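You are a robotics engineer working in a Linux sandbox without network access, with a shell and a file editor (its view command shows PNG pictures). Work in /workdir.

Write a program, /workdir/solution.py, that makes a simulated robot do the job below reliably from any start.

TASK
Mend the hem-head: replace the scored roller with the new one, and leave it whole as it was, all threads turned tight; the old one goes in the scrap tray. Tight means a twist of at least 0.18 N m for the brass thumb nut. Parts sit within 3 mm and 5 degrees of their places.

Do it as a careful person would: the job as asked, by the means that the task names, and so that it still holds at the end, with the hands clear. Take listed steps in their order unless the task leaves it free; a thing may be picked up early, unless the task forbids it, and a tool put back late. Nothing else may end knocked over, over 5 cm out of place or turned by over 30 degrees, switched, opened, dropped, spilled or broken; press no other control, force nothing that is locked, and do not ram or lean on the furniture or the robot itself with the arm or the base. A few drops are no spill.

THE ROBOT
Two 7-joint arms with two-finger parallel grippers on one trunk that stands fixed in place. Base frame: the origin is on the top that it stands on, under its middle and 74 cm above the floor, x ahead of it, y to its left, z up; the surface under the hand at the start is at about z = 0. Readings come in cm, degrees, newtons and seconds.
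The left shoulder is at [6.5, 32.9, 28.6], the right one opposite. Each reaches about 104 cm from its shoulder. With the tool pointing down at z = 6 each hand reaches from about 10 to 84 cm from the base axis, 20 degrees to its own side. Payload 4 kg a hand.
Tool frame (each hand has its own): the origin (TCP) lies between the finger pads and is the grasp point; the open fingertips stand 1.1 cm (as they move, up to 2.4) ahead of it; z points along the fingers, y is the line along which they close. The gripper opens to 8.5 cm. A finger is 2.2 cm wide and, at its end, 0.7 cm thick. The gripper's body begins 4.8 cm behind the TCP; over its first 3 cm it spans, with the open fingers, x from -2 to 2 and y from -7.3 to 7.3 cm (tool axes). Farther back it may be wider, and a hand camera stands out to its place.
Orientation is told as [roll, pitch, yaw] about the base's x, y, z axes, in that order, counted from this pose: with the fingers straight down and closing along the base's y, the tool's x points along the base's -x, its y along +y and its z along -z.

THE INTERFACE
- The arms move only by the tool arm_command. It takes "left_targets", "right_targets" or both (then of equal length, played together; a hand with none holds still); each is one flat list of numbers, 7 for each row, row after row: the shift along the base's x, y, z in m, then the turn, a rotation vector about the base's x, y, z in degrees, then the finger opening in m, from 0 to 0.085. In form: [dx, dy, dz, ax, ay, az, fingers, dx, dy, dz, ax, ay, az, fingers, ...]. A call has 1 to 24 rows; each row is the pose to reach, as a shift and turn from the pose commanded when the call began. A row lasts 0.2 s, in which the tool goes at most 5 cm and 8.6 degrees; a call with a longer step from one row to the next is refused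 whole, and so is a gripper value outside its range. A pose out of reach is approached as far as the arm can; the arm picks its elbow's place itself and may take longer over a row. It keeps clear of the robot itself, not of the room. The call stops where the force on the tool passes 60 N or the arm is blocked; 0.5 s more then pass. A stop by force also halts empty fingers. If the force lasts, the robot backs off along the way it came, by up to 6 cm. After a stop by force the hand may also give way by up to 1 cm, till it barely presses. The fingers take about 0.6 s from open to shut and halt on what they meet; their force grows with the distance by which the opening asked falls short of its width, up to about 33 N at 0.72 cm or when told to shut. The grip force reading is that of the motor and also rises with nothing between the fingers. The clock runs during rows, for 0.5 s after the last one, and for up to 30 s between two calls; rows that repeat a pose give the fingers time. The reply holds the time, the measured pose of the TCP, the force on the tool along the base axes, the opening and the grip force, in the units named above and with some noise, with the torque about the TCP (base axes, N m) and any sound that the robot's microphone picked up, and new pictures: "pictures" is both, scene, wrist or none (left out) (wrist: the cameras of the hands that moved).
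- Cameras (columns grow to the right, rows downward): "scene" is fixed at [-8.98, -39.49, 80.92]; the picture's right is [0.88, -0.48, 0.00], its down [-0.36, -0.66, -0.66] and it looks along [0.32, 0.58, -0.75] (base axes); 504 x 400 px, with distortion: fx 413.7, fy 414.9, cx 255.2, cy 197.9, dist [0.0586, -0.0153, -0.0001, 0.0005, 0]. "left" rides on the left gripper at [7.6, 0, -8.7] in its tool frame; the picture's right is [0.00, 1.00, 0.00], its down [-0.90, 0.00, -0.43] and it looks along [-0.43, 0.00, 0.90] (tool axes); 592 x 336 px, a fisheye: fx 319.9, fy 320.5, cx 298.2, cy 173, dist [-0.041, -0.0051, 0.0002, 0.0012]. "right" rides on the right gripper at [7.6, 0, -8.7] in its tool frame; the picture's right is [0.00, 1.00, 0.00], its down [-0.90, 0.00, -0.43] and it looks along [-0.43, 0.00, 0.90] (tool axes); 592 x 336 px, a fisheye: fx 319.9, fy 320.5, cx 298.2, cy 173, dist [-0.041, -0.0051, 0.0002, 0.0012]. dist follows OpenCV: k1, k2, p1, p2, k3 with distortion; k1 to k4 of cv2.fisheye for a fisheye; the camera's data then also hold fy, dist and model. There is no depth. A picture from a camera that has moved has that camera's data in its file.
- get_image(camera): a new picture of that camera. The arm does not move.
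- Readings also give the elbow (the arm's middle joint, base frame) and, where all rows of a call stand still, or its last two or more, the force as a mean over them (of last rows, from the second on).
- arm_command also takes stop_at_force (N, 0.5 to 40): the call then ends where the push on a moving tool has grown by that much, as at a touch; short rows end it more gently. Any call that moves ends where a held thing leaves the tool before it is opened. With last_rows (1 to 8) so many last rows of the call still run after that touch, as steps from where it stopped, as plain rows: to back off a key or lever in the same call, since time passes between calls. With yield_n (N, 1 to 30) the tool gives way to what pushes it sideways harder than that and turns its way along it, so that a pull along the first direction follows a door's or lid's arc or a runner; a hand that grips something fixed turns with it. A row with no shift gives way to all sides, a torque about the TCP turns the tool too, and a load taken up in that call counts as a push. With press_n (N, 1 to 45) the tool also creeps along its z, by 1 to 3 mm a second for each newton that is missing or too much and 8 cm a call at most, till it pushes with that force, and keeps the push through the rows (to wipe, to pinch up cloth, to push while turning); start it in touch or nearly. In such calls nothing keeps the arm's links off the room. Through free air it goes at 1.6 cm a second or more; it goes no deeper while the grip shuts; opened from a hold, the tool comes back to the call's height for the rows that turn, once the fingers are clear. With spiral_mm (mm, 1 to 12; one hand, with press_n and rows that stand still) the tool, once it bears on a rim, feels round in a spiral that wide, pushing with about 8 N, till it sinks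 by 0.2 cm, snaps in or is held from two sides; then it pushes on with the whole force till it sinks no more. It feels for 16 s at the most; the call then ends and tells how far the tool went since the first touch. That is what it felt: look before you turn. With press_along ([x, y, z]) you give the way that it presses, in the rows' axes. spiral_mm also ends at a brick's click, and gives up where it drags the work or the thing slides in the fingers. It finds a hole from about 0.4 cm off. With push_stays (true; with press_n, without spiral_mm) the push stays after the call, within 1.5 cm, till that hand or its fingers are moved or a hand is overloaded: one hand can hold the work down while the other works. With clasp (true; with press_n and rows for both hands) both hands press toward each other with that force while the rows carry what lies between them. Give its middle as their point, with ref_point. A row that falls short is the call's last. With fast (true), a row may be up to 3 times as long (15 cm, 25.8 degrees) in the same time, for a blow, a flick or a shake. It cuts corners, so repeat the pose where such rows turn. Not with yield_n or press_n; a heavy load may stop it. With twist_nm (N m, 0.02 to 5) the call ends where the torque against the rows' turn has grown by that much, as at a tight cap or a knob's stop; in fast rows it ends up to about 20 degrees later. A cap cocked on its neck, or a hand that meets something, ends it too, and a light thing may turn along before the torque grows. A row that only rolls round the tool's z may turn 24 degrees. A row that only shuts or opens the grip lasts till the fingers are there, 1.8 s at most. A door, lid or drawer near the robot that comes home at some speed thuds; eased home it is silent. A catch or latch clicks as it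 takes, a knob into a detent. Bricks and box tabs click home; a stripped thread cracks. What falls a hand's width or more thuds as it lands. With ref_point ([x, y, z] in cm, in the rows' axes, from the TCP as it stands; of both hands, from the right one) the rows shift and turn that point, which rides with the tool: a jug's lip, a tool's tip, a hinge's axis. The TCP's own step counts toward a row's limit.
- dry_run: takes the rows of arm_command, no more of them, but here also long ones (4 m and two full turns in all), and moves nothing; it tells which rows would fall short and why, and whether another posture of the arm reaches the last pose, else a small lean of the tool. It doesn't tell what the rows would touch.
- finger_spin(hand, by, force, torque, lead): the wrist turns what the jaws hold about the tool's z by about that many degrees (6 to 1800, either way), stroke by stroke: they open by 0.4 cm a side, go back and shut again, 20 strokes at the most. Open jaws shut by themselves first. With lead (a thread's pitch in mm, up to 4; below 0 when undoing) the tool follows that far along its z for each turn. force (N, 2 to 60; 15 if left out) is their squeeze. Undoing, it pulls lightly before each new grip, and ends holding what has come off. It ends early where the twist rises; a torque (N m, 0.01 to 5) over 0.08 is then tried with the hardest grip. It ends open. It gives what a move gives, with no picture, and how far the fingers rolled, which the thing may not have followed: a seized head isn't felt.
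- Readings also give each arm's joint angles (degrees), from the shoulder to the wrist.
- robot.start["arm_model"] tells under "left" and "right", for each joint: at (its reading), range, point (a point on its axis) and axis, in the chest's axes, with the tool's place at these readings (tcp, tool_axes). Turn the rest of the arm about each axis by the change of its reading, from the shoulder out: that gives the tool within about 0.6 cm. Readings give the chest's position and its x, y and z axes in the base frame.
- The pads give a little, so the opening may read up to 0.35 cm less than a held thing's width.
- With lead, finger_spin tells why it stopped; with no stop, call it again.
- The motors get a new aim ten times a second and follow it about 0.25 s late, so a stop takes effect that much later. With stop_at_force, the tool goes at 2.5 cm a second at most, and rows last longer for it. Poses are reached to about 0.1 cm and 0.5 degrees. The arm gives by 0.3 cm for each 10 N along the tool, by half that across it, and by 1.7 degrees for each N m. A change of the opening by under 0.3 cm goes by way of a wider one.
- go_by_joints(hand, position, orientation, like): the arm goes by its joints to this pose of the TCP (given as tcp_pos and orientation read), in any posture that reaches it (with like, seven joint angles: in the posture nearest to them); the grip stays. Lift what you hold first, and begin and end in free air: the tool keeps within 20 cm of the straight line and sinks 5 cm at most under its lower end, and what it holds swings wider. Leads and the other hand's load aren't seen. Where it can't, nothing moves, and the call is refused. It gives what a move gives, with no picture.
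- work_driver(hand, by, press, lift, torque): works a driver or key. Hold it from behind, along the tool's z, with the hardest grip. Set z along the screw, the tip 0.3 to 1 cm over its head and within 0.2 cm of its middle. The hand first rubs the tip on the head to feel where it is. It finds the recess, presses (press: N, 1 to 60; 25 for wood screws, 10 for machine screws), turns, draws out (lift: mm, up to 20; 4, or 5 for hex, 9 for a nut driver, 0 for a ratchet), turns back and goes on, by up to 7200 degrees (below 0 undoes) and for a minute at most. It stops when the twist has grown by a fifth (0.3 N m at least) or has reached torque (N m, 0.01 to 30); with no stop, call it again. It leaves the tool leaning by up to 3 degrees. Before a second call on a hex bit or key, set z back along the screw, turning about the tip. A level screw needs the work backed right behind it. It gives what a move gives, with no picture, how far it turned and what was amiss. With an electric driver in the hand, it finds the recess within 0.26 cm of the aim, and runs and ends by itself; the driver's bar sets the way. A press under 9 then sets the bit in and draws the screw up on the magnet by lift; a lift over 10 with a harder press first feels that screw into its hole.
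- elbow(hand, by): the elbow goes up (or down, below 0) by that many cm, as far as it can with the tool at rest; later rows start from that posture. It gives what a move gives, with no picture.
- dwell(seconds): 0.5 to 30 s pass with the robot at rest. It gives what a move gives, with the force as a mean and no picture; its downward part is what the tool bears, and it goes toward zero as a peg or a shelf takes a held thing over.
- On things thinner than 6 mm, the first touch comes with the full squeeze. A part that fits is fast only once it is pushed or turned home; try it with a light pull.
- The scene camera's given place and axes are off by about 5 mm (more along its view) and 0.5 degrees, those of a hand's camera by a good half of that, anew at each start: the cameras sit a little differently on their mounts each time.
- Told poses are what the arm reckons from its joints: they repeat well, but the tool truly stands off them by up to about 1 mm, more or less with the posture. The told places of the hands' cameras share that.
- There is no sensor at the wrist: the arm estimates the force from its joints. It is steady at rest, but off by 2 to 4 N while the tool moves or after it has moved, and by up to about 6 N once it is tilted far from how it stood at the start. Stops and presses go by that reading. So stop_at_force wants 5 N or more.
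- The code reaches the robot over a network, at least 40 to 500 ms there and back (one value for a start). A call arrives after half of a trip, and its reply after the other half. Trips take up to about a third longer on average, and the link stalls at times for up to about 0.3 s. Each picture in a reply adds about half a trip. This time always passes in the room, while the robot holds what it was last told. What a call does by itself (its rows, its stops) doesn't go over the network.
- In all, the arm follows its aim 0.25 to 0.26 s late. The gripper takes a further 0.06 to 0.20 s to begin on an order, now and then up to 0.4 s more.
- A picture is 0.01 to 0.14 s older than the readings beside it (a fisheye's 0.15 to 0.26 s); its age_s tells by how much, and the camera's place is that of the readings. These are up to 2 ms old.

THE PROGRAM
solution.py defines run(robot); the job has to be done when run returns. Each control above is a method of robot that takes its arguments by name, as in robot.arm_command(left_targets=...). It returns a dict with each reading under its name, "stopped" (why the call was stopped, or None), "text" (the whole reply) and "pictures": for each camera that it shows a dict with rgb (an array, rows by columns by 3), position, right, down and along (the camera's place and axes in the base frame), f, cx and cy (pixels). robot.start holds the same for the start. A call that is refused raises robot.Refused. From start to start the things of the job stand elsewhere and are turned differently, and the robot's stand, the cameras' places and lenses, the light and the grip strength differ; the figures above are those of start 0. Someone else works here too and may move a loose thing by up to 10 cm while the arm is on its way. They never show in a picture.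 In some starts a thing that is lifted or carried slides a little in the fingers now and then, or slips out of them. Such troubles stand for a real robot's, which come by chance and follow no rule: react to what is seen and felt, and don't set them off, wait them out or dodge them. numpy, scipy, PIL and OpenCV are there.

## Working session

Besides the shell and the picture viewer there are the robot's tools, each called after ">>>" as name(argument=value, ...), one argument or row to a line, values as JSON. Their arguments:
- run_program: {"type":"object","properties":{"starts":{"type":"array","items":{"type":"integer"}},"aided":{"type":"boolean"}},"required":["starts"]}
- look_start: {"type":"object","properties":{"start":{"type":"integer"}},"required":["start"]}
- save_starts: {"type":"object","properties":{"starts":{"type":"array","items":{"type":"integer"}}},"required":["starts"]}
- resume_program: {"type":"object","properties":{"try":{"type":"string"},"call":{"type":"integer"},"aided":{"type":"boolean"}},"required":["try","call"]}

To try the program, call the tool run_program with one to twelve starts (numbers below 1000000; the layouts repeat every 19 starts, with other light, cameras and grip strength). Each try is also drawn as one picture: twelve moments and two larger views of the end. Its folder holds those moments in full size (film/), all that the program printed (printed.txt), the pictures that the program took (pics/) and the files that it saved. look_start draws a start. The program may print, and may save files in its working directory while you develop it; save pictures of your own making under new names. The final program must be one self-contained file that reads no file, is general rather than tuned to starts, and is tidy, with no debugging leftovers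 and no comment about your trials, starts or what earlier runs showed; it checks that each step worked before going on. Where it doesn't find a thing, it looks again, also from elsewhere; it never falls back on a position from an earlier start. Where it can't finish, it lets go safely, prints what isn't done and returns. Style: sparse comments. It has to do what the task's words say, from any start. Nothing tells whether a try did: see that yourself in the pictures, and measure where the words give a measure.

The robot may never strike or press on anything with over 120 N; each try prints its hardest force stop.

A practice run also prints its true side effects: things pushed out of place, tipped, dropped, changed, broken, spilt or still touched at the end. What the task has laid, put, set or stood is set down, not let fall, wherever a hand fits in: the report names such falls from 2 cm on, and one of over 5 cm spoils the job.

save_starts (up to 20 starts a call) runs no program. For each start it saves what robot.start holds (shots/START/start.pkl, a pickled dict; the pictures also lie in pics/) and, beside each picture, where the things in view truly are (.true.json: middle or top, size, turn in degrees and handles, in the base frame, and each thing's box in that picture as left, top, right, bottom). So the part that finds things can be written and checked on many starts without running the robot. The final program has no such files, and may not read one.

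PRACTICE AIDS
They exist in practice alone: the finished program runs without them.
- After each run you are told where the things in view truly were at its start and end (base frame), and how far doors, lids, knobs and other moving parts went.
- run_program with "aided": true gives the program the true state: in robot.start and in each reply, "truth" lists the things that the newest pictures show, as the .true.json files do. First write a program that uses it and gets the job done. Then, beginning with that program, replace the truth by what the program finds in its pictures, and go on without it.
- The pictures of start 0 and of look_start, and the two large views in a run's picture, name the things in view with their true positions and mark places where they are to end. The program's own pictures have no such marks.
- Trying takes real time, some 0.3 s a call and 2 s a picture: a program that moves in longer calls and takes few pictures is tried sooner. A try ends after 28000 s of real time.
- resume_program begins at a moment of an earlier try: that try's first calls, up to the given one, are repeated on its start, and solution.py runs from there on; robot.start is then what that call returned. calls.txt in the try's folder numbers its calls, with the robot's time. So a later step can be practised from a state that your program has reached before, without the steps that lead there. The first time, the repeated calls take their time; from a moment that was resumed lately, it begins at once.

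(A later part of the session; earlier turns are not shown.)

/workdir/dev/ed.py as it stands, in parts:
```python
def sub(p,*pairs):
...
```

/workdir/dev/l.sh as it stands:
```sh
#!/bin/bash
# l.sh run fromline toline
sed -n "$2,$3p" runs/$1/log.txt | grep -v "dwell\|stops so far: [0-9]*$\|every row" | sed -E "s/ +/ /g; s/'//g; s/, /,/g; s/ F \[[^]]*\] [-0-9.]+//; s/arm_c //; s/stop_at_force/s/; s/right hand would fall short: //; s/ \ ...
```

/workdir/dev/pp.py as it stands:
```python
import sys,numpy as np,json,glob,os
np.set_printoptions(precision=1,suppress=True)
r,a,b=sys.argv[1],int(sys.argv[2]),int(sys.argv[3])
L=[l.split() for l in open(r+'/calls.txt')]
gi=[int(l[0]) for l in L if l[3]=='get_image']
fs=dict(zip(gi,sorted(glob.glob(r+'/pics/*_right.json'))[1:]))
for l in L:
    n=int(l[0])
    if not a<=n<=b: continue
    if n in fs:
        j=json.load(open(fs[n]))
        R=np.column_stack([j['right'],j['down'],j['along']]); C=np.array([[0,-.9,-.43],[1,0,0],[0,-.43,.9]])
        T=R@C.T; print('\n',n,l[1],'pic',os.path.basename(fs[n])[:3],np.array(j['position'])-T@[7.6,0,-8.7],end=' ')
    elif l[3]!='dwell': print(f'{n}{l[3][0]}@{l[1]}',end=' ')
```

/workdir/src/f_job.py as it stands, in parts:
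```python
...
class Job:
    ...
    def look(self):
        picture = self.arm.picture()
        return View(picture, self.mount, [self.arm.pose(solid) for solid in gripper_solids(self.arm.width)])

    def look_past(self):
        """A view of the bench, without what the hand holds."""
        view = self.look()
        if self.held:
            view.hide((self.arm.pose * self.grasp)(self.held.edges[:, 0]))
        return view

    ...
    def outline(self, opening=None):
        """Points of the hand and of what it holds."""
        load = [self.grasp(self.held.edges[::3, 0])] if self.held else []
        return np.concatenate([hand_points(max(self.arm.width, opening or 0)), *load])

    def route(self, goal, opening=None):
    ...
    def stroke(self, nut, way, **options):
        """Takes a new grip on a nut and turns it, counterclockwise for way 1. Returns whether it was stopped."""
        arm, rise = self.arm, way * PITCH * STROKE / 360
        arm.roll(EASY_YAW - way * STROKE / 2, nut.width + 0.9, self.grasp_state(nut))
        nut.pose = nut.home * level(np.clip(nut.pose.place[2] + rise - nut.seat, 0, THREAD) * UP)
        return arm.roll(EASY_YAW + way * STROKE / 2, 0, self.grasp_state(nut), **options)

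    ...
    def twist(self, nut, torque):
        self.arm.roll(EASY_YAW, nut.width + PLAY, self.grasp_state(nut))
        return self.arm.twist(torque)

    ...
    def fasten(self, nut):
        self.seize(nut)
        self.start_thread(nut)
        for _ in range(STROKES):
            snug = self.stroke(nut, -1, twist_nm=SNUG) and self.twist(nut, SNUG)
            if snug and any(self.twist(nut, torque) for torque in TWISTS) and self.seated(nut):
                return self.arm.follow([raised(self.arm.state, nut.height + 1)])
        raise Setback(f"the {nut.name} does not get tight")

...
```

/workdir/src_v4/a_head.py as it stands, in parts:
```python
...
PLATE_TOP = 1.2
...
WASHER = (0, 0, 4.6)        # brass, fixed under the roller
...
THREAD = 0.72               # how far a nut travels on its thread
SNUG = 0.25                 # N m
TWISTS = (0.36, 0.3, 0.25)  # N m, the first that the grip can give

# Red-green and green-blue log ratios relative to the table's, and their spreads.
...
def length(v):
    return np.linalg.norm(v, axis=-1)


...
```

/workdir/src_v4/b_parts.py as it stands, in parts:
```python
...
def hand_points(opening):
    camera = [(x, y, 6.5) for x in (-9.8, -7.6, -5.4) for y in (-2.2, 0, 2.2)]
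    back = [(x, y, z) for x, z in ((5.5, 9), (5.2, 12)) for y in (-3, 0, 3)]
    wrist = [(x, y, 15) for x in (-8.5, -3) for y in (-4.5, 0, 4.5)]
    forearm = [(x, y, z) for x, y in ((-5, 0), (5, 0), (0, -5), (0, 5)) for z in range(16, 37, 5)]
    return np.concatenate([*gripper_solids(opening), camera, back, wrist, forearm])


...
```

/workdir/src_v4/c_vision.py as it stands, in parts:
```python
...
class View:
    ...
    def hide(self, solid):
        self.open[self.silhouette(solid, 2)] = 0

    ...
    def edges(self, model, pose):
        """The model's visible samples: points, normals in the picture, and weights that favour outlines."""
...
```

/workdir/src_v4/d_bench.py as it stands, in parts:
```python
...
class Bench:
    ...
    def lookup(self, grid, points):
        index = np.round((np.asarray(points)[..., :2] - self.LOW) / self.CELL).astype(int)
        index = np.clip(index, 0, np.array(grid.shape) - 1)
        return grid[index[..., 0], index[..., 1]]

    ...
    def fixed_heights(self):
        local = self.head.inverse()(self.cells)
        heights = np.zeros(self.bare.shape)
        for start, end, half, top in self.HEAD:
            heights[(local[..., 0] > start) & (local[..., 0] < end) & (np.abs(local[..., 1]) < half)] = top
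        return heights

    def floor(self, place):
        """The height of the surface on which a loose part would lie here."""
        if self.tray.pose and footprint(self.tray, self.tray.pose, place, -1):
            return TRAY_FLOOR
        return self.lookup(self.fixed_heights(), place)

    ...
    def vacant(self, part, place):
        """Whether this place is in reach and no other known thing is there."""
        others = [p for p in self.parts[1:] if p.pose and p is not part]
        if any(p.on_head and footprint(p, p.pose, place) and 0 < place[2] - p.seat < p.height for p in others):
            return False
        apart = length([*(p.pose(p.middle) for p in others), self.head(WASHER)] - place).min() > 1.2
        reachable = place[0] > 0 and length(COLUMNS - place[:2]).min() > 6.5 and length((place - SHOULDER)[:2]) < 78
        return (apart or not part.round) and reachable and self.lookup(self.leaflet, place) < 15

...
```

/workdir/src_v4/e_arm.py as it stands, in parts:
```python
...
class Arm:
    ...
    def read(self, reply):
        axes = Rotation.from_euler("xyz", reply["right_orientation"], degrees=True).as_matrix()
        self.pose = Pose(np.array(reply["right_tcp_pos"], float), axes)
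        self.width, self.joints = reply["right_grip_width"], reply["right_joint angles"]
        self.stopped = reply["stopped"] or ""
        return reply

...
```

```bash
cd /workdir && n=$(grep -n "\. 27[0-9] " runs/041_start3/log.txt | head -1 | cut -d: -f1); W=160 dev/l.sh 041_start3 $((n+6)) $((n+26)); echo; n=$(grep -n "\. 49[0-9] " runs/041_start2/log.txt | head -1 | cut -d: -f1); W=160 dev/l.sh 041_start2 $((n+4)) $((n+28)); echo;  W=160 dev/l.sh 041_start1 346 420 | grep -v "^ \. [0-9]* [0-9e]" | head -20
```

```text
 fallen 279 bridge 0.71 [40.98 24.65 1.48] T 79 err [-0.32 0.05 -0.02] true [41.3,24.6,1.5] tilt 90 yaw -93.0
== lay_aside bridge call 279 t 604.8
 choose [ 40.76 24.85 4.45 -9.34 -10.2 -78.53] (array([-2.]),array([0.5]))
 . 281 616.6 [40.11,25.49,8.1] [8.3,-11.0,-79.5] w 2.76 0.0 j [67,67,5,35,8,82,35] 
 . 282 {s: 8} 619.3 [40.76,24.86,4.45] [8.1,-11.0,-79.5] w 2.76 0.0 j [66,69,5,38,8,77,35] 
 confirm 284 0.86 [41.92 24.5 1.36] [ 89.6 -0.1 -93.7] err [ 0.02 -0.06 -0.14] true [41.3,24.6,1.5] tilt 90 yaw -93.0
 . 285 622.8 [40.76,24.87,4.5] [8.1,-11.1,-79.5] w 1.2 30.3 j [66,69,5,38,8,78,35] 
 choose [ 38.73 -32.72 4.27 10.92 35.08 -125. ] (array([12.]),array([3.]))
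 . 287 629.4 [38.9,-27.01,17.73] [-30.9,-7.1,-118.3] w 1.2 30.8 j [8,34,10,94,-13,84,67] 
 . 288 630.8 [38.73,-32.77,10.19] [-35.3,-10.4,-121.5] w 1.2 31.3 j [1,45,11,94,-13,79,72] 
 . 291 634.3 [38.69,-32.73,7.31] [-35.3,-10.4,-121.4] w 1.2 30.4 j [1,48,12,94,-14,76,73] 
 . 292 {s: 6} 636.6 [38.7,-32.68,4.76] [-35.3,-10.4,-121.4] w 1.2 31.0 j [1,51,11,95,-14,73,73] 
 . 293 {s: 6} 639.2 [38.78,-32.73,4.06] [-35.6,-10.1,-121.3] w 1.2 31.2 j [1,52,11,94,-14,72,74] STOP
 lower gap -0.21
 . 294 640.5 [38.79,-32.74,4.04] [-35.7,-10.6,-121.7] w 2.72 0.3 j [1,52,11,94,-14,72,73] 
 . 295 641.6 [40.97,-33.49,7.33] [-35.4,-10.5,-121.7] w 2.72 0.1 j [0,50,11,89,-13,79,72] 

 fallen 498 bridge 0.88 [27. 9.77 0.89] T 23 err [ 0.1 -0.03 -0.31] true [26.9,9.8,1.2] tilt 154 yaw 77.0
== refit bridge call 498 t 849.9
 choose [ 25.51 5.93 2.46 21.02 -34.03 -148.3 ] (array([0.5]),array([2.5]))
 . 500 863.1 [23.53,4.72,5.22] [-0.1,40.2,-148.4] w 4.48 0.0 j [112,45,32,141,-30,-25,-30] 
 . 501 elbow {by: 20} 864.7 [23.51,4.71,5.26] [-0.1,40.1,-148.4] w 4.48 0.1 j [101,42,17,140,-46,-32,-13] 
 . 502 {s: 8} 867.1 [25.47,5.98,2.68] [-0.5,40.3,-148.6] w 4.52 1.4 j [95,47,14,138,-40,-35,-17] 
 confirm 504 0.52 [27.03 10.06 0.34] [ -13.8 -3.3 -103.4] err [-0.13 -0.04 0.32] true [27.3,10.1,0.6] tilt 180 yaw 77.0
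 . 505 870.1 [25.46,6.03,3.12] [-0.8,40.5,-148.7] w 3.19 36.3 j [96,46,15,138,-40,-35,-16] 
== lay_aside bridge call 505 t 870.1
 choose [ 34.45 -28.96 2.34 -40.25 -33.77 -230. ] (array([5.85]),array([14.92]))
 . 507 872.7 [25.57,5.93,6.71] [0.1,39.9,-148.2] w 0.0 27.5 j [100,39,20,138,-46,-27,-8] STOP
 ! 507 stopped in row 3 (right hand): the held thing left the tool; the commanded pose is now the measured one
== recover call 507 t 872.7
 . 508 873.7 [25.63,5.91,6.65] [0.2,40.0,-148.2] w 1.48 0.1 j [99,39,20,138,-46,-27,-8] 
 . 510 {s: 15} 885.0 [25.52,5.88,32.97] [0.2,40.0,-148.1] w 1.48 0.1 j [154,41,116,117,-40,45,6] 
 . 511 go_by {position: [32.0,-10.0,33.0],orientation: [0,0,-150.0],like: [41.49646835521554,5.445662203966435,0.0,96.51994219064126,7.951386703658792e-16,78.03
== search bridge call 511 t 891.1
 . 514 895.0 [25.54,5.91,23.05] [0.2,0.0,-74.8] w 8.51 0.1 j [50,23,-19,94,8,64,34] 

== DROP bevelled roller [ 26.27 11.56 17.5 18.34 -23.9 -142.5 ] call 325 t 0
 ! 327 heard: thud
== recover call 329 t 566.1
== search bevelled roller call 331 t 567.1
 fallen 344 bevelled roller 0.69 [42.01 23.35 0.9 ] T 180 
 fallen 356 bevelled roller 0.78 [41.82 23.4 0.9 ] T 180 
== refit bevelled roller call 356 t 610.0
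 choose [ 41.2 23.52 2.46 -7.59 -39.27 -10.94] (array([-1.5]),array([3.91]))
 . 359 {s: 8} 632.4 [41.2,23.51,2.47] [0.4,-40.0,-11.4] w 6.49 0.0 j [76,65,2,65,47,58,64] 
 confirm 361 0.56 [42.01 23.32 1.8 ] [180. 0. 169.1] 
== lay_aside bevelled roller call 362 t 635.4
 . dry 363 row 14,15 (row 14: joint 6,7 at its end; short by 0.7 cm and 41.0 degrees; another posture of the arm reaches the last pose)
 . dry 364 row 14,15 (row 14: joint 6,7 at its end; short by 0.2 cm and 27.0 degrees; another posture of the arm reaches the last pose)
   (15 dry)
 choose [ 39.26 -18.41 2.81 -66.16 -30.85 -245. ] (array([9.62]),array([4.27]))
 . 387 {s: 6} 663.8 [39.28,-18.35,3.32] [-0.4,73.0,114.7] w 4.87 33.2 j [70,70,9,98,44,75,-165] 
 . 388 {s: 6} 665.9 [39.24,-18.38,2.69] [-0.4,73.1,114.7] w 4.87 32.3 j [72,71,13,97,41,73,-162] STOP
 lower gap -0.12
== search bevelled roller call 390 t 668.2
```

```bash
cd /workdir && python3 - <<'P'
import re,glob,collections
rows=[]
for d in sorted(glob.glob('runs/0[2-4]*/log.txt')):
    for seg in open(d).read().split('== fasten')[1:]:
        seg=seg.split('\n==')[0]
        g=re.findall(r"twist_nm.*? w [\d.]+ ([\d.]+)",seg)
        ok=[float(t) for t,r in zip(re.findall(r"'torque': ([\d.]+)",seg),re.findall(r'fingers rolled: ([\d.]+).*?(torque asked|$)',seg,re.M)) if r[1]]
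        if g: rows.append((round(float(g[-1])/2)*2,max(ok,default=0),len(g)))
c=collections.defaultdict(list)
for g,t,n in rows: c[g].append(t)
for g in sorted(c): print(g,dict(collections.Counter(c[g])))
print(collections.Counter(n for _,_,n in rows))
P
```

```text
26 {0.3: 4, 0.36: 2}
28 {0.36: 9, 0.25: 3}
30 {0.36: 19, 0.3: 4}
32 {0.36: 13, 0.3: 3, 0.25: 1}
34 {0.36: 13, 0.3: 4, 0.25: 1}
36 {0.36: 29, 0.3: 6, 0: 1}
38 {0.36: 5}
40 {0.36: 4, 0.3: 2}
42 {0.36: 6}
44 {0.36: 16}
Counter({20: 118, 21: 23, 31: 2, 25: 1, 27: 1})
```

```bash
cd /workdir && python3 - <<'P'
exec(open('dev/ed.py').read())
sub('f_job.py',
('''        """Points of the hand and of what it holds."""
        load = [self.grasp(self.held.edges[::3, 0])] if self.held else []
        return np.concatenate([hand_points(max(self.arm.width, opening or 0)), *load])
''','''        """Points of the hand, as it is and at this opening, and of the load or the gap between its fingers."""
        inner = self.grasp(self.held.edges[::3, 0]) if self.held else hand_points(0)
        return np.concatenate([hand_points(self.arm.width), hand_points(opening or self.arm.width), inner])
'''),
('''            snug = self.stroke(nut, -1, twist_nm=SNUG) and self.twist(nut, SNUG)
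''','''            due = nut.pose.place[2] < nut.seat + 0.01
            snug = (self.stroke(nut, -1, twist_nm=SNUG) or due) and self.twist(nut, min(TWISTS))
'''))
sub('a_head.py',
('''SNUG = 0.25                 # N m
TWISTS = (0.36, 0.3, 0.25)  # N m, the first that the grip can give
''','''SNUG = 0.25                 # N m
TWISTS = (0.36, 0.3, 0.25, 0.21)                # N m; a nut gets the first that the grip can give
'''))
sub('d_bench.py',
('''        apart = length([*(p.pose(p.middle) for p in others), self.head(WASHER)] - place).min() > 1.2
''','''        if place[2] < self.lookup(ndimage.minimum_filter(self.fixed_heights(), 9), place) - 0.7:
            return False
        apart = length([*(p.pose(p.middle) for p in others), self.head(WASHER)] - place).min() > 1.2
'''))
P
awk 'length>120{print FILENAME": "FNR}' src/[a-y]_*.py; cat dev/t5.py | head -40; dev/mkresume.sh 041_start8 301 'job.attempt(job.lay_aside, job.bridge)'
```

```text
exec(open('dev/util.py').read())
import time,re
from multiprocessing import Pool
cv2.setNumThreads(1)
NAMES={'scored roller':'scored roller','new roller':'new roller','spacer':'bronze spacer','bevelled roller':'bevelled pre-hem roller','bridge':'blue bearing bridge','shaft nut':'brass thumb nut','post nut':'brass thumb nut'}
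def bench2(v):
    parts=make_parts();b=Bench(parts);s=v.s
    for p in parts: p.pose=s['poses'][p.name] and Pose(*s['poses'][p.name]);p.home=s['homes'][p.name] and Pose(*s['homes'][p.name])
    b.head=Pose(*s['head']);b.table_tint=s['tint'];lf=s['leaflet'].astype(float);bare=np.unpackbits(s['bare'])[:lf.size].reshape(lf.shape)>0
    n,m=b.bare.shape;b.bare=bare[-n:,-m:];b.leaflet=lf[-n:,-m:]
    return b,{p.name:p for p in parts}
cases=[]
for run in [r for a in sys.argv[1:] for r in sorted(glob.glob(a))]:
    L=None;seen={}
    for l in open(run+'/log.txt'):
        m=re.match(r'  fallen (\d+) ([a-z ]+) ',l)
        if not m:continue
        L=L or looks(run);n=int(m[1]);vs=[v for k,v in L.items() if k<=n][-3:];vs=[v for v in vs if length((v.hand.place-vs[-1].hand.place)[:2])<1]
        b,P=bench2(vs[-1]);p=P[m[2]]
        ts=[t for v in vs+[w for k,w in L.items() if k>n][:0] for t in v.truth if t['name']==NAMES[p.name]]
        if 'nut' in p.name:
            o=P['post nut' if p.name=='shaft nut' else 'shaft nut'];ts=[t for t in ts if length(o.pose(o.middle)-t['centre'])>1.2]
        ts=[t for t in ts if np.abs(vs[-1].hand.place-t['centre'])[:2].max()<16]
        key=(p.name,str(ts[0]['centre']) if ts else tuple(vs[-1].hand.place.round(-1)));seen[key]=seen.get(key,0)+1
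        if seen[key]<=2: cases.append((run,n,vs,p.name,ts[0] if ts else None))
def one(k):
    run,n,vs,name,t=cases[k];b,P=bench2(vs[-1]);p=P[name];t0=time.time();near=vs[-1].hand.place
    span=18 if not t or length((near-t['centre'])[:2])>.6 else 4
    q,pose=b.find_fallen(vs,p,near,span);c=pose(p.middle);tl=pose.tilt
    if t:
        tt=t['tilt'] if p.sided else min(t['tilt'],180-t['tilt']);bad=length(c-t['centre'])>.25 or abs(tt-tl)>8 or q<.6
    else: bad=.2<q<.6
    return bad,f"{run[5:]} {n} {name} q {q:.2f} {c.round(1)} T{tl:.0f} z{near[2]:.0f} | {t and (t['centre'],t['tilt'])} {time.time()-t0:.0f}s",[crop(v,p.edges,pose,f'{run[5:]} {n}\n{q:.2f} T{tl:.0f}',S=160) for v in (vs*2)[:3]],q,bool(t)
if __name__=='__main__':
    R=Pool(os.cpu_count()).map(one,range(len(cases)),1)
    for r in R:
        if r[0] or os.environ.get('ALL'):print(r[1].replace('np.float64',''))
    print(len(R),'cases; bad',sum(r[0] for r in R),'good q',np.percentile([r[3] for r in R if r[4] and not r[0]],[0,10,50]).round(2))
    ims=[i for r in R if r[0] for i in r[2]][:54]
    if ims:sheet(ims,9)
1492 solution.py
```

>>> resume_program(
  try="041_start8",
  call=301,
  aided=true,
)

```text
start 8: the program ran to its end; ended at 580 s after 19 calls; force stops 0; side effects: none; picture: runs/042_start8/film.png
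truly, at the start (base frame, cm): new roller middle [26.5, 2.3, 1.0], turned 51.0 degrees; bevelled pre-hem roller middle [19.0, 16.0, 9.0], turned -90.0 degrees; blue bearing bridge middle [19.0, 19.6, 10.6], turned -90.0 degrees; brass thumb nut middle [19.0, 16.0, 12.1], turned -90.0 degrees; brass thumb nut middle [19.0, 23.2, 12.1], turned -90.0 degrees; scored roller middle [19.0, 16.0, 5.9], turned -90.0 degrees; scrap tray top [11.0, -16.0, 0.4], turned -90.0 degrees; leaflet middle [45.8, 17.8, 13.3], turned -100.0 degrees; scrap tray middle [11.0, -16.0, 1.4], turned -90.0 degrees
truly, at the end (base frame, cm): new roller middle [26.5, 2.3, 1.0], turned 51.0 degrees; bevelled pre-hem roller middle [19.0, 16.0, 9.0], turned -90.0 degrees; blue bearing bridge middle [35.0, -17.0, 0.6], turned -155.0 degrees; brass thumb nut middle [26.0, -10.6, 1.2], turned 170.0 degrees; brass thumb nut middle [17.4, 1.9, 0.9], turned -107.0 degrees; scored roller middle [19.0, 16.0, 5.9], turned -90.0 degrees; scrap tray top [11.0, -16.0, 0.4], turned -90.0 degrees; scrap tray middle [11.0, -16.0, 1.4], turned -90.0 degrees; leaflet middle [45.8, 17.8, 13.3], turned -100.0 degrees
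calls 29 t 579.8 cpu 1
```

```bash
cd /workdir && ls runs/041_start6/pics | sed -n '1,200p' | grep -E "^(17[0-9]|18[0-9]|19[0-2]).*png"; ls runs/041_start6/pics | grep png | wc -l;  ls runs/041_start6/pics | grep png | tail -12 | tr '\n' ' '
```

```text
173_right.png
178_right.png
182_right.png
186_right.png
35
169_right.png 173_right.png 178_right.png 182_right.png 186_right.png 200_right.png 205_right.png 210_right.png 214_right.png 219_right.png 223_right.png 227_right.png 
```

```bash
cd /workdir && timeout 560 python3 dev/t5.py 'runs/041_*' 2>&1 | cut -c1-140 | tail -32
```

```text
041_start1 643 shaft nut q 0.29 [22.4 37.2  1.6] T76 z20 | None 15s
041_start10 334 spacer q 0.32 [ 30.  -12.1   2. ] T46 z20 | None 3s
041_start2 404 new roller q 0.60 [22.9 -2.6  1. ] T0 z12 | ([22.8, -2.6, 1.0], 0) 3s
041_start2 498 bridge q 0.73 [27.   9.8  0.6] T0 z25 | ([26.9, 9.8, 1.2], 154) 7s
041_start3 184 shaft nut q 0.58 [23.2 13.3  2.7] T90 z16 | ([23.3, 13.3, 2.7], 90) 13s
041_start6 104 post nut q 0.22 [19.4 15.6 13.3] T153 z20 | None 17s
041_start6 154 post nut q 0.27 [20.5 14.   9. ] T35 z20 | None 12s
041_start6 180 post nut q 0.53 [22.4 37.1  1.2] T78 z20 | None 13s
041_start9 324 bevelled roller q 0.52 [22.4 11.8  2.1] T180 z20 | ([22.5, 11.9, 2.1], 180) 15s
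041_start9 529 new roller q 0.59 [19.2  1.1  1. ] T0 z12 | ([19.1, 1.1, 1.0], 0) 4s
98 cases; bad 10 good q [0.6  0.65 0.77]
```

```bash
cd /workdir && python3 dev/pp.py runs/041_start6 140 200 2>&1 | head -20; python3 - <<'P'
from PIL import Image
import glob
fs=sorted(glob.glob('/workdir/runs/041_start6/pics/*.png'))[-7:-1]
W=Image.new('RGB',(592*2,336*3))
for i,f in enumerate(fs): W.paste(Image.open(f),(592*(i//3),336*(i%3)))
W.save('/workdir/m0.png')
P
```

```text
140a@247.8 
 142 249.0 pic 173 [16.6 11.4 20. ] 143d@259.9 144a@261.4 
 146 262.5 pic 178 [14.3 16.1 20. ] 147d@262.7 148a@265.9 
 150 267.0 pic 182 [14.3 16.3 20. ] 151d@267.2 152a@270.5 
 154 271.6 pic 186 [14.2 16.3 20. ] 155d@283.3 156d@283.4 157d@283.5 158d@283.7 159d@283.8 160d@283.9 161d@284.1 162d@284.2 163d@284.4 164a@289.2 165a@290.4 
 167 291.5 pic 200 [19.6 35.7 19.9] 168d@291.7 169d@291.8 170a@293.0 
 172 294.2 pic 205 [19.3 38.3 19.9] 173d@294.4 174a@297.8 
 176 298.9 pic 210 [18.3 42.2 20. ] 177d@299.1 178a@302.3 
 180 303.4 pic 214 [18.2 42.3 20. ] 181d@321.1 182a@322.5 
 184 323.6 pic 219 [20.2 38.  16.4] 185d@323.8 186a@327.0 
 188 328.2 pic 223 [20.3 38.  16.5] 189d@328.4 190a@331.6 
 192 332.7 pic 227 [20.3 37.9 16.4] 193d@349.7 194a@352.6 195a@355.0 196a@356.7 197a@358.1 198d@358.1 199d@359.0 200d@359.1 
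```

View /workdir/m0.png

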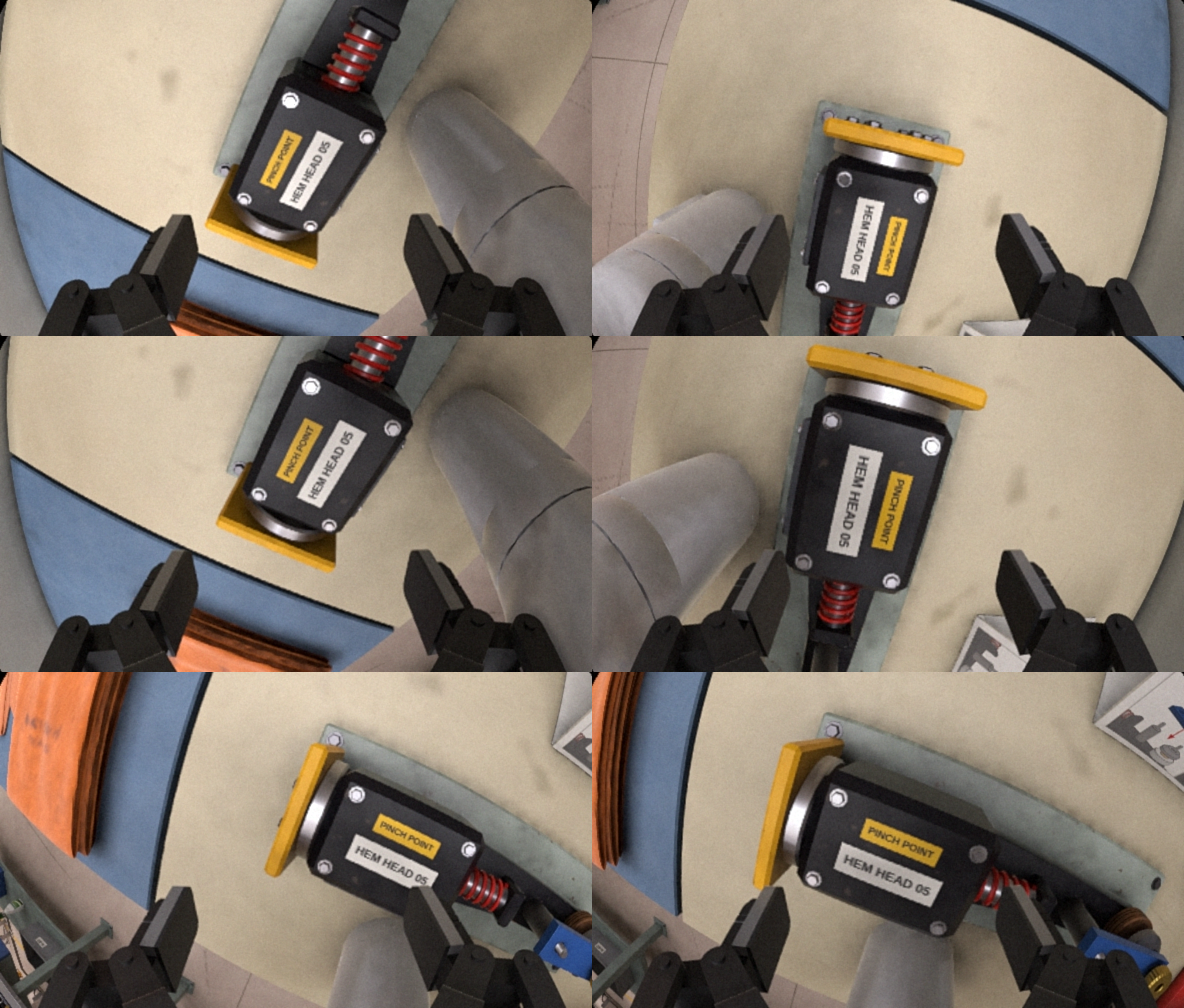

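```bash
cd /workdir && python3 - <<'P'
exec(open('dev/ed.py').read())
sub('d_bench.py',
('''        if place[2] < self.lookup(ndimage.minimum_filter(self.fixed_heights(), 9), place) - 0.7:
            return False
''',''),
('''    def floor(self, place):
''','''    def housing(self):
        """The corners of the head's far end, whose yellow marks look like brass."""
        return self.head([corner for *ends, half, top in self.HEAD[-2:]
                          for corner in product(ends, (-half, half), (PLATE_TOP, top))])

    def floor(self, place):
'''))
sub('f_job.py',
('''        """A view of the bench, without what the hand holds."""
        view = self.look()
''','''        """A view of the bench, without the head's housing and what the hand holds."""
        view = self.look()
        view.hide(self.bench.housing())
'''))
P
grep -n "== search post" runs/041_start6/log.txt | head -2; dev/build.sh dev/drop.py
```

```text
91:== search post nut call 90 t 176.3
1506 solution.py
```

>>> run_program(
  starts=[0,4,7,11,12,13,14,15,16,17,18,19],
  aided=true,
)

```text
start 0: the program ran to its end; ended at 1240 s after 667 calls; force stops 0; side effects: none; picture: runs/043_start0/film.png
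truly, at the start (base frame, cm): new roller middle [30.9, 8.0, 1.0], turned -179.0 degrees; bevelled pre-hem roller middle [19.0, 6.0, 9.0], turned -90.0 degrees; blue bearing bridge middle [19.0, 9.6, 10.6], turned -90.0 degrees; brass thumb nut middle [19.0, 6.0, 12.1], turned -90.0 degrees; brass thumb nut middle [19.0, 13.2, 12.1], turned -90.0 degrees; scored roller middle [19.0, 6.0, 5.9], turned -90.0 degrees; scrap tray top [13.3, -12.7, 0.4], turned -91.0 degrees; leaflet middle [49.3, 12.5, 13.3], turned -92.0 degrees; scrap tray middle [13.3, -12.7, 1.4], turned -91.0 degrees
truly, at the end (base frame, cm): new roller middle [19.0, 6.0, 5.9], turned 151.0 degrees; bevelled pre-hem roller middle [19.0, 6.0, 9.0], turned -63.0 degrees; blue bearing bridge middle [19.0, 9.6, 10.6], turned -90.0 degrees; brass thumb nut middle [19.0, 6.0, 12.1], turned -28.0 degrees; brass thumb nut middle [19.0, 13.2, 12.1], turned -149.0 degrees; scored roller middle [13.3, -12.5, 1.4], turned -155.0 degrees; scrap tray top [13.3, -12.7, 0.4], turned -91.0 degrees; leaflet middle [49.3, 12.5, 13.3], turned -92.0 degrees; scrap tray middle [13.3, -12.7, 1.4], turned -91.0 degrees
Trying again: dropped by the harness.
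Trying again: dropped by the harness.
Trying again: a pose is out of reach.
Trying again: dropped by the harness.
calls 667 t 1240.1 cpu 124

start 4: the program ran to its end; ended at 1465 s after 763 calls; force stops 0; side effects: none; picture: runs/043_start4/film.png
truly, at the start (base frame, cm): new roller middle [5.8, 14.2, 1.0], turned 132.0 degrees; bevelled pre-hem roller middle [19.0, 26.0, 9.0], turned -90.0 degrees; blue bearing bridge middle [19.0, 29.6, 10.6], turned -90.0 degrees; brass thumb nut middle [19.0, 26.0, 12.1], turned -90.0 degrees; brass thumb nut middle [19.0, 33.2, 12.1], turned -90.0 degrees; scored roller middle [19.0, 26.0, 5.9], turned -90.0 degrees; scrap tray top [17.0, -0.3, 0.4], turned 58.0 degrees; leaflet middle [44.1, 31.3, 13.3], turned -85.0 degrees; scrap tray middle [17.0, -0.3, 1.4], turned 58.0 degrees
truly, at the end (base frame, cm): new roller middle [19.0, 26.0, 5.9], turned 132.0 degrees; bevelled pre-hem roller middle [19.0, 26.0, 9.0], turned -149.0 degrees; blue bearing bridge middle [19.0, 29.6, 10.6], turned -90.0 degrees; brass thumb nut middle [19.0, 26.0, 12.1], turned -121.0 degrees; brass thumb nut middle [19.0, 33.2, 12.1], turned -158.0 degrees; scored roller middle [17.2, -0.3, 1.4], turned -108.0 degrees; scrap tray top [17.0, -0.3, 0.4], turned 58.0 degrees; scrap tray middle [17.0, -0.3, 1.4], turned 58.0 degrees
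Trying again: dropped by the harness.
Trying again: dropped by the harness.
Trying again: dropped by the harness.
Trying again: dropped by the harness.
Trying again: dropped by the harness.
calls 763 t 1465.1 cpu 143

start 7: the program ran to its end; ended at 1131 s after 600 calls; force stops 0; side effects: none; picture: runs/043_start7/film.png
truly, at the start (base frame, cm): new roller middle [26.1, -3.0, 1.0], turned -168.0 degrees; bevelled pre-hem roller middle [19.0, 16.0, 9.0], turned -90.0 degrees; blue bearing bridge middle [19.0, 19.6, 10.6], turned -90.0 degrees; brass thumb nut middle [19.0, 16.0, 12.1], turned -90.0 degrees; brass thumb nut middle [19.0, 23.2, 12.1], turned -90.0 degrees; scored roller middle [19.0, 16.0, 5.9], turned -90.0 degrees; scrap tray top [11.0, -16.0, 0.4], turned -90.0 degrees; leaflet middle [45.7, 15.0, 13.3], turned -94.0 degrees; scrap tray middle [11.0, -16.0, 1.4], turned -90.0 degrees
truly, at the end (base frame, cm): new roller middle [19.0, 16.0, 5.9], turned 177.0 degrees; bevelled pre-hem roller middle [19.0, 16.0, 9.0], turned 2.0 degrees; blue bearing bridge middle [19.0, 19.6, 10.6], turned -90.0 degrees; brass thumb nut middle [19.0, 16.0, 12.1], turned 159.0 degrees; brass thumb nut middle [19.0, 23.2, 12.1], turned -132.0 degrees; scored roller middle [11.0, -15.9, 1.4], turned -80.0 degrees; scrap tray top [11.0, -16.0, 0.4], turned -90.0 degrees; leaflet middle [45.7, 15.0, 13.3], turned -94.0 degrees; scrap tray middle [11.0, -16.0, 1.4], turned -90.0 degrees
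Trying again: dropped by the harness.
Trying again: dropped by the harness.
Trying again: dropped by the harness.
Trying again: a pose is out of reach.
calls 600 t 1131.0 cpu 99

start 11: the program ran to its end; ended at 1018 s after 516 calls; force stops 0; side effects: none; picture: runs/043_start11/film.png
truly, at the start (base frame, cm): new roller middle [28.5, 15.9, 1.0], turned -180.0 degrees; bevelled pre-hem roller middle [19.0, 6.0, 9.0], turned -90.0 degrees; blue bearing bridge middle [19.0, 9.6, 10.6], turned -90.0 degrees; brass thumb nut middle [19.0, 6.0, 12.1], turned -90.0 degrees; brass thumb nut middle [19.0, 13.2, 12.1], turned -90.0 degrees; scored roller middle [19.0, 6.0, 5.9], turned -90.0 degrees; scrap tray top [21.3, -15.7, 0.4], turned -7.0 degrees; leaflet middle [46.5, 11.5, 13.3], turned -96.0 degrees; scrap tray middle [21.3, -15.7, 1.4], turned -7.0 degrees
truly, at the end (base frame, cm): new roller middle [28.5, 15.9, 1.0], turned -180.0 degrees; bronze spacer middle [19.0, 6.0, 7.5], turned -90.0 degrees; bevelled pre-hem roller middle [23.6, -15.1, 1.3], turned -134.0 degrees; blue bearing bridge middle [46.1, -32.1, 0.6], turned 130.0 degrees; brass thumb nut middle [33.0, -23.1, 0.9], turned -109.0 degrees; brass thumb nut middle [25.6, -5.3, 0.9], turned -136.0 degrees; scored roller middle [19.0, 6.0, 5.9], turned -90.0 degrees; scrap tray top [19.9, -17.7, 0.4], turned 0.0 degrees; scrap tray middle [19.9, -17.7, 1.4], turned 0.0 degrees; leaflet middle [49.6, 12.0, 13.3], turned -91.0 degrees
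Trying again: dropped by the harness.
Trying again: dropped by the harness.
Trying again: the fingers do not get round the bridge.
Trying again: dropped by the harness.
Trying again: the fingers do not get round the bevelled roller.
Trying again: a pose is out of reach.
Trying again: the fingers do not get round the bevelled roller.
Trying again: a pose is out of reach.
Trying again: the fingers do not get round the bevelled roller.
Trying again: the fingers do not get round the bevelled roller.
Trying again: the fingers do not get round the bevelled roller.
Stopped: the fingers did not close on the bevelled roller. Not done: take off the bevelled roller, take off the spacer, scrap the scored roller, fit the new roller, fit the spacer, fit the bevelled roller, fit the bridge, screw on the shaft nut, screw on the post nut, check the scrap tray.
calls 516 t 1018.1 cpu 161

start 12: the program ran to its end; ended at 1647 s after 785 calls; force stops 0; side effects: none; picture: runs/043_start12/film.png
truly, at the start (base frame, cm): new roller middle [15.4, 6.2, 1.0], turned -122.0 degrees; bevelled pre-hem roller middle [19.0, 16.0, 9.0], turned -90.0 degrees; blue bearing bridge middle [19.0, 19.6, 10.6], turned -90.0 degrees; brass thumb nut middle [19.0, 16.0, 12.1], turned -90.0 degrees; brass thumb nut middle [19.0, 23.2, 12.1], turned -90.0 degrees; scored roller middle [19.0, 16.0, 5.9], turned -90.0 degrees; scrap tray top [20.2, -11.7, 0.4], turned -116.0 degrees; leaflet middle [51.6, 16.2, 13.3], turned -89.0 degrees
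truly, at the end (base frame, cm): new roller middle [19.0, 16.0, 5.9], turned -123.0 degrees; bevelled pre-hem roller middle [19.0, 16.0, 9.0], turned -155.0 degrees; blue bearing bridge middle [19.0, 19.6, 10.6], turned -90.0 degrees; brass thumb nut middle [19.0, 16.0, 12.1], turned -61.0 degrees; brass thumb nut middle [19.0, 23.2, 12.1], turned -135.0 degrees; scored roller middle [20.4, -11.8, 1.4], turned 137.0 degrees; scrap tray top [20.2, -11.7, 0.4], turned -116.0 degrees; scrap tray middle [20.2, -11.7, 1.4], turned -116.0 degrees; leaflet middle [51.6, 16.2, 13.3], turned -89.0 degrees
Trying again: dropped by the harness.
Trying again: dropped by the harness.
Trying again: the part left the fingers.
Trying again: the bevelled roller is not where it should be.
Trying again: dropped by the harness.
Trying again: the fingers do not get round the bevelled roller.
calls 785 t 1647.3 cpu 195

start 13: the program ran to its end; ended at 1456 s after 748 calls; force stops 0; side effects: head roller worn was dropped, not set down; picture: runs/043_start13/film.png
truly, at the start (base frame, cm): new roller middle [29.9, 17.4, 1.0], turned 58.0 degrees; bevelled pre-hem roller middle [19.0, 21.0, 9.0], turned -90.0 degrees; blue bearing bridge middle [19.0, 24.6, 10.6], turned -90.0 degrees; brass thumb nut middle [19.0, 21.0, 12.1], turned -90.0 degrees; brass thumb nut middle [19.0, 28.2, 12.1], turned -90.0 degrees; scored roller middle [19.0, 21.0, 5.9], turned -90.0 degrees; scrap tray top [23.2, 1.3, 0.4], turned 143.0 degrees; leaflet middle [48.7, 31.1, 13.3], turned -79.0 degrees; scrap tray middle [23.2, 1.3, 1.4], turned 143.0 degrees
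truly, at the end (base frame, cm): new roller middle [19.0, 21.0, 5.9], turned 155.0 degrees; bevelled pre-hem roller middle [19.0, 21.0, 9.0], turned -48.0 degrees; blue bearing bridge middle [19.0, 24.6, 10.6], turned -90.0 degrees; brass thumb nut middle [19.0, 21.0, 12.1], turned 124.0 degrees; brass thumb nut middle [19.0, 28.2, 12.1], turned -134.0 degrees; scored roller middle [24.1, 2.1, 1.4], turned -95.0 degrees; scrap tray top [23.2, 1.3, 0.4], turned 143.0 degrees; scrap tray middle [23.2, 1.3, 1.4], turned 143.0 degrees
Trying again: dropped by the harness.
Trying again: dropped by the harness.
Trying again: dropped by the harness.
Trying again: dropped by the harness.
Trying again: dropped by the harness.
calls 748 t 1456.0 cpu 146

start 14: the program ran to its end; ended at 1717 s after 1099 calls; force stops 0; side effects: head roller on the floor; picture: runs/043_start14/film.png
truly, at the start (base frame, cm): new roller middle [6.4, 18.7, 1.0], turned -22.0 degrees; bevelled pre-hem roller middle [19.0, 16.0, 9.0], turned -90.0 degrees; blue bearing bridge middle [19.0, 19.6, 10.6], turned -90.0 degrees; brass thumb nut middle [19.0, 16.0, 12.1], turned -90.0 degrees; brass thumb nut middle [19.0, 23.2, 12.1], turned -90.0 degrees; scored roller middle [19.0, 16.0, 5.9], turned -90.0 degrees; scrap tray top [21.2, -11.6, 0.4], turned 153.0 degrees; leaflet middle [43.4, 22.4, 13.3], turned -90.0 degrees; scrap tray middle [21.2, -11.6, 1.4], turned 153.0 degrees
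truly, at the end (base frame, cm): new roller middle [-27.1, 9.3, -73.0], turned -35.0 degrees; bronze spacer middle [46.1, -32.0, 0.6], turned -156.0 degrees; bevelled pre-hem roller middle [32.1, -22.0, 0.9], turned -95.0 degrees; blue bearing bridge middle [38.4, -11.5, 0.6], turned -152.0 degrees; brass thumb nut middle [24.5, 4.5, 0.9], turned -93.0 degrees; brass thumb nut middle [19.1, 2.0, 0.9], turned -109.0 degrees; scored roller middle [21.2, -11.5, 1.4], turned -15.0 degrees; scrap tray top [21.2, -11.6, 0.4], turned 153.0 degrees; scrap tray middle [21.2, -11.6, 1.4], turned 153.0 degrees; leaflet middle [43.4, 22.4, 13.3], turned -90.0 degrees
Trying again: dropped by the harness.
Trying again: dropped by the harness.
Trying again: dropped by the harness.
Trying again: the new roller was not found.
Trying again: the new roller was not found.
Trying again: the new roller was not found.
Trying again: the new roller was not found.
Trying again: the new roller was not found.
Trying again: the new roller was not found.
Trying again: the new roller was not found.
Stopped: the new roller was not found. Not done: fit the new roller, fit the spacer, fit the bevelled roller, fit the bridge, screw on the shaft nut, screw on the post nut, check the scrap tray.
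calls 1099 t 1717.1 cpu 273

start 15: the program ran to its end; ended at 1353 s after 747 calls; force stops 0; side effects: none; picture: runs/043_start15/film.png
truly, at the start (base frame, cm): new roller middle [32.8, 5.3, 1.0], turned -79.0 degrees; bevelled pre-hem roller middle [19.0, 16.0, 9.0], turned -90.0 degrees; blue bearing bridge middle [19.0, 19.6, 10.6], turned -90.0 degrees; brass thumb nut middle [19.0, 16.0, 12.1], turned -90.0 degrees; brass thumb nut middle [19.0, 23.2, 12.1], turned -90.0 degrees; scored roller middle [19.0, 16.0, 5.9], turned -90.0 degrees; scrap tray top [11.0, -16.0, 0.4], turned -90.0 degrees; leaflet middle [49.3, 13.1, 13.3], turned -89.0 degrees
truly, at the end (base frame, cm): new roller middle [19.0, 16.0, 5.9], turned -95.0 degrees; bevelled pre-hem roller middle [18.9, 16.0, 9.0], turned -117.0 degrees; blue bearing bridge middle [19.0, 19.6, 10.6], turned -90.0 degrees; brass thumb nut middle [19.0, 16.0, 12.1], turned 32.0 degrees; brass thumb nut middle [19.0, 23.2, 12.1], turned -132.0 degrees; scored roller middle [11.0, -16.1, 1.4], turned -156.0 degrees; scrap tray top [11.0, -16.0, 0.4], turned -90.0 degrees; leaflet middle [49.5, 13.0, 13.3], turned -90.0 degrees; scrap tray middle [11.0, -16.0, 1.4], turned -90.0 degrees
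Trying again: dropped by the harness.
Trying again: dropped by the harness.
Trying again: the part left the fingers.
Trying again: dropped by the harness.
Trying again: dropped by the harness.
Trying again: the part left the fingers.
calls 747 t 1352.8 cpu 129

start 16: the program ran to its end; ended at 3322 s after 1826 calls; force stops 0; side effects: none; picture: runs/043_start16/film.png
truly, at the start (base frame, cm): new roller middle [20.3, -4.1, 1.0], turned -143.0 degrees; bevelled pre-hem roller middle [19.0, 16.0, 9.0], turned -90.0 degrees; blue bearing bridge middle [19.0, 19.6, 10.6], turned -90.0 degrees; brass thumb nut middle [19.0, 16.0, 12.1], turned -90.0 degrees; brass thumb nut middle [19.0, 23.2, 12.1], turned -90.0 degrees; scored roller middle [19.0, 16.0, 5.9], turned -90.0 degrees; scrap tray top [11.0, -16.0, 0.4], turned -90.0 degrees; leaflet middle [41.7, 11.5, 13.3], turned -100.0 degrees
truly, at the end (base frame, cm): new roller middle [19.0, 16.0, 5.9], turned -156.0 degrees; bevelled pre-hem roller middle [18.9, 16.0, 9.0], turned -115.0 degrees; blue bearing bridge middle [19.0, 19.5, 10.6], turned -91.0 degrees; brass thumb nut middle [34.5, -9.7, 1.2], turned 46.0 degrees; brass thumb nut middle [19.0, 16.0, 12.1], turned 126.0 degrees; scored roller middle [11.1, -15.9, 1.4], turned 110.0 degrees; scrap tray top [11.0, -16.0, 0.4], turned -90.0 degrees; leaflet middle [41.7, 11.5, 13.3], turned -100.0 degrees; scrap tray middle [11.0, -16.0, 1.4], turned -90.0 degrees
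Trying again: dropped by the harness.
Trying again: dropped by the harness.
Trying again: dropped by the harness.
Trying again: dropped by the harness.
Trying again: dropped by the harness.
Trying again: the post nut was not found.
Trying again: the post nut was not found.
Trying again: the post nut was not found.
Trying again: the post nut was not found.
Trying again: the post nut was not found.
Trying again: the post nut was not found.
Trying again: the post nut was not found.
Trying again: the post nut was not found.
Stopped: the post nut was not found. Not done: screw on the post nut, check the scrap tray.
calls 1826 t 3321.8 cpu 1050

start 17: the program ran to its end; ended at 1700 s after 837 calls; force stops 0; side effects: none; picture: runs/043_start17/film.png
truly, at the start (base frame, cm): new roller middle [17.3, 2.4, 1.0], turned 139.0 degrees; bevelled pre-hem roller middle [19.0, 16.0, 9.0], turned -90.0 degrees; blue bearing bridge middle [19.0, 19.6, 10.6], turned -90.0 degrees; brass thumb nut middle [19.0, 16.0, 12.1], turned -90.0 degrees; brass thumb nut middle [19.0, 23.2, 12.1], turned -90.0 degrees; scored roller middle [19.0, 16.0, 5.9], turned -90.0 degrees; scrap tray top [11.0, -16.0, 0.4], turned -90.0 degrees; leaflet middle [46.5, 3.3, 13.3], turned -89.0 degrees
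truly, at the end (base frame, cm): new roller middle [19.0, 16.0, 5.9], turned 155.0 degrees; bevelled pre-hem roller middle [19.0, 16.0, 9.0], turned -55.0 degrees; blue bearing bridge middle [19.0, 19.6, 10.6], turned -90.0 degrees; brass thumb nut middle [19.0, 16.0, 12.1], turned -76.0 degrees; brass thumb nut middle [19.0, 23.2, 12.1], turned 173.0 degrees; scored roller middle [10.9, -15.7, 1.4], turned -100.0 degrees; scrap tray top [11.0, -16.0, 0.4], turned -90.0 degrees; leaflet middle [46.6, 3.3, 13.3], turned -89.0 degrees; scrap tray middle [11.0, -16.0, 1.4], turned -90.0 degrees
Trying again: dropped by the harness.
Trying again: the place for the post nut is out of reach.
Trying again: dropped by the harness.
Trying again: dropped by the harness.
Trying again: dropped by the harness.
Trying again: dropped by the harness.
calls 837 t 1700.1 cpu 192

start 18: the program ran to its end; ended at 1336 s after 764 calls; force stops 0; side effects: none; picture: runs/043_start18/film.png
truly, at the start (base frame, cm): new roller middle [14.6, 1.5, 1.0], turned -163.0 degrees; bevelled pre-hem roller middle [19.0, 16.0, 9.0], turned -90.0 degrees; blue bearing bridge middle [19.0, 19.6, 10.6], turned -90.0 degrees; brass thumb nut middle [19.0, 16.0, 12.1], turned -90.0 degrees; brass thumb nut middle [19.0, 23.2, 12.1], turned -90.0 degrees; scored roller middle [19.0, 16.0, 5.9], turned -90.0 degrees; scrap tray top [11.0, -16.0, 0.4], turned -90.0 degrees; leaflet middle [42.4, 10.3, 13.3], turned -104.0 degrees; scrap tray middle [11.0, -16.0, 1.4], turned -90.0 degrees
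truly, at the end (base frame, cm): new roller middle [19.0, 16.0, 5.9], turned -133.0 degrees; bevelled pre-hem roller middle [19.0, 16.0, 9.0], turned -77.0 degrees; blue bearing bridge middle [19.0, 19.6, 10.6], turned -90.0 degrees; brass thumb nut middle [19.0, 16.0, 12.1], turned -96.0 degrees; brass thumb nut middle [19.0, 23.2, 12.1], turned 51.0 degrees; scored roller middle [11.0, -16.1, 1.4], turned -95.0 degrees; scrap tray top [11.0, -16.0, 0.4], turned -90.0 degrees; leaflet middle [42.4, 10.3, 13.3], turned -104.0 degrees; scrap tray middle [11.0, -16.0, 1.4], turned -90.0 degrees
Trying again: dropped by the harness.
Trying again: the part left the fingers.
Trying again: dropped by the harness.
Trying again: a pose is out of reach.
Trying again: dropped by the harness.
Trying again: dropped by the harness.
Trying again: the fingers do not get round the bridge.
calls 764 t 1336.3 cpu 134

start 19: the program ran to its end; ended at 1959 s after 1158 calls; force stops 0; side effects: none; picture: runs/043_start19/film.png
truly, at the start (base frame, cm): new roller middle [30.9, 7.9, 1.0], turned -179.0 degrees; bevelled pre-hem roller middle [19.0, 6.0, 9.0], turned -90.0 degrees; blue bearing bridge middle [19.0, 9.6, 10.6], turned -90.0 degrees; brass thumb nut middle [19.0, 6.0, 12.1], turned -90.0 degrees; brass thumb nut middle [19.0, 13.2, 12.1], turned -90.0 degrees; scored roller middle [19.0, 6.0, 5.9], turned -90.0 degrees; scrap tray top [13.3, -12.7, 0.4], turned -91.0 degrees; leaflet middle [49.3, 12.5, 13.3], turned -92.0 degrees
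truly, at the end (base frame, cm): new roller middle [36.8, 5.3, 2.7], turned 16.0 degrees; bronze spacer middle [30.5, 15.1, 0.6], turned -50.0 degrees; bevelled pre-hem roller middle [30.6, -2.3, 0.9], turned -75.0 degrees; blue bearing bridge middle [28.6, -17.4, 0.6], turned -154.0 degrees; brass thumb nut middle [45.2, -27.1, 0.9], turned -89.0 degrees; brass thumb nut middle [25.0, -6.9, 0.9], turned -108.0 degrees; scored roller middle [12.9, -15.4, 1.4], turned 101.0 degrees; scrap tray top [12.9, -15.5, 0.4], turned -100.0 degrees; leaflet middle [49.3, 12.5, 13.3], turned -92.0 degrees; scrap tray middle [12.9, -15.5, 1.4], turned -100.0 degrees
Trying again: dropped by the harness.
Trying again: dropped by the harness.
Trying again: dropped by the harness.
Trying again: dropped by the harness.
Trying again: the new roller was not found.
Trying again: the new roller was not found.
Trying again: the new roller was not found.
Trying again: the new roller was not found.
Trying again: the new roller was not found.
Trying again: the new roller was not found.
Trying again: the new roller was not found.
Stopped: the new roller was not found. Not done: fit the new roller, fit the spacer, fit the bevelled roller, fit the bridge, screw on the shaft nut, screw on the post nut, check the scrap tray.
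calls 1158 t 1958.5 cpu 333
```

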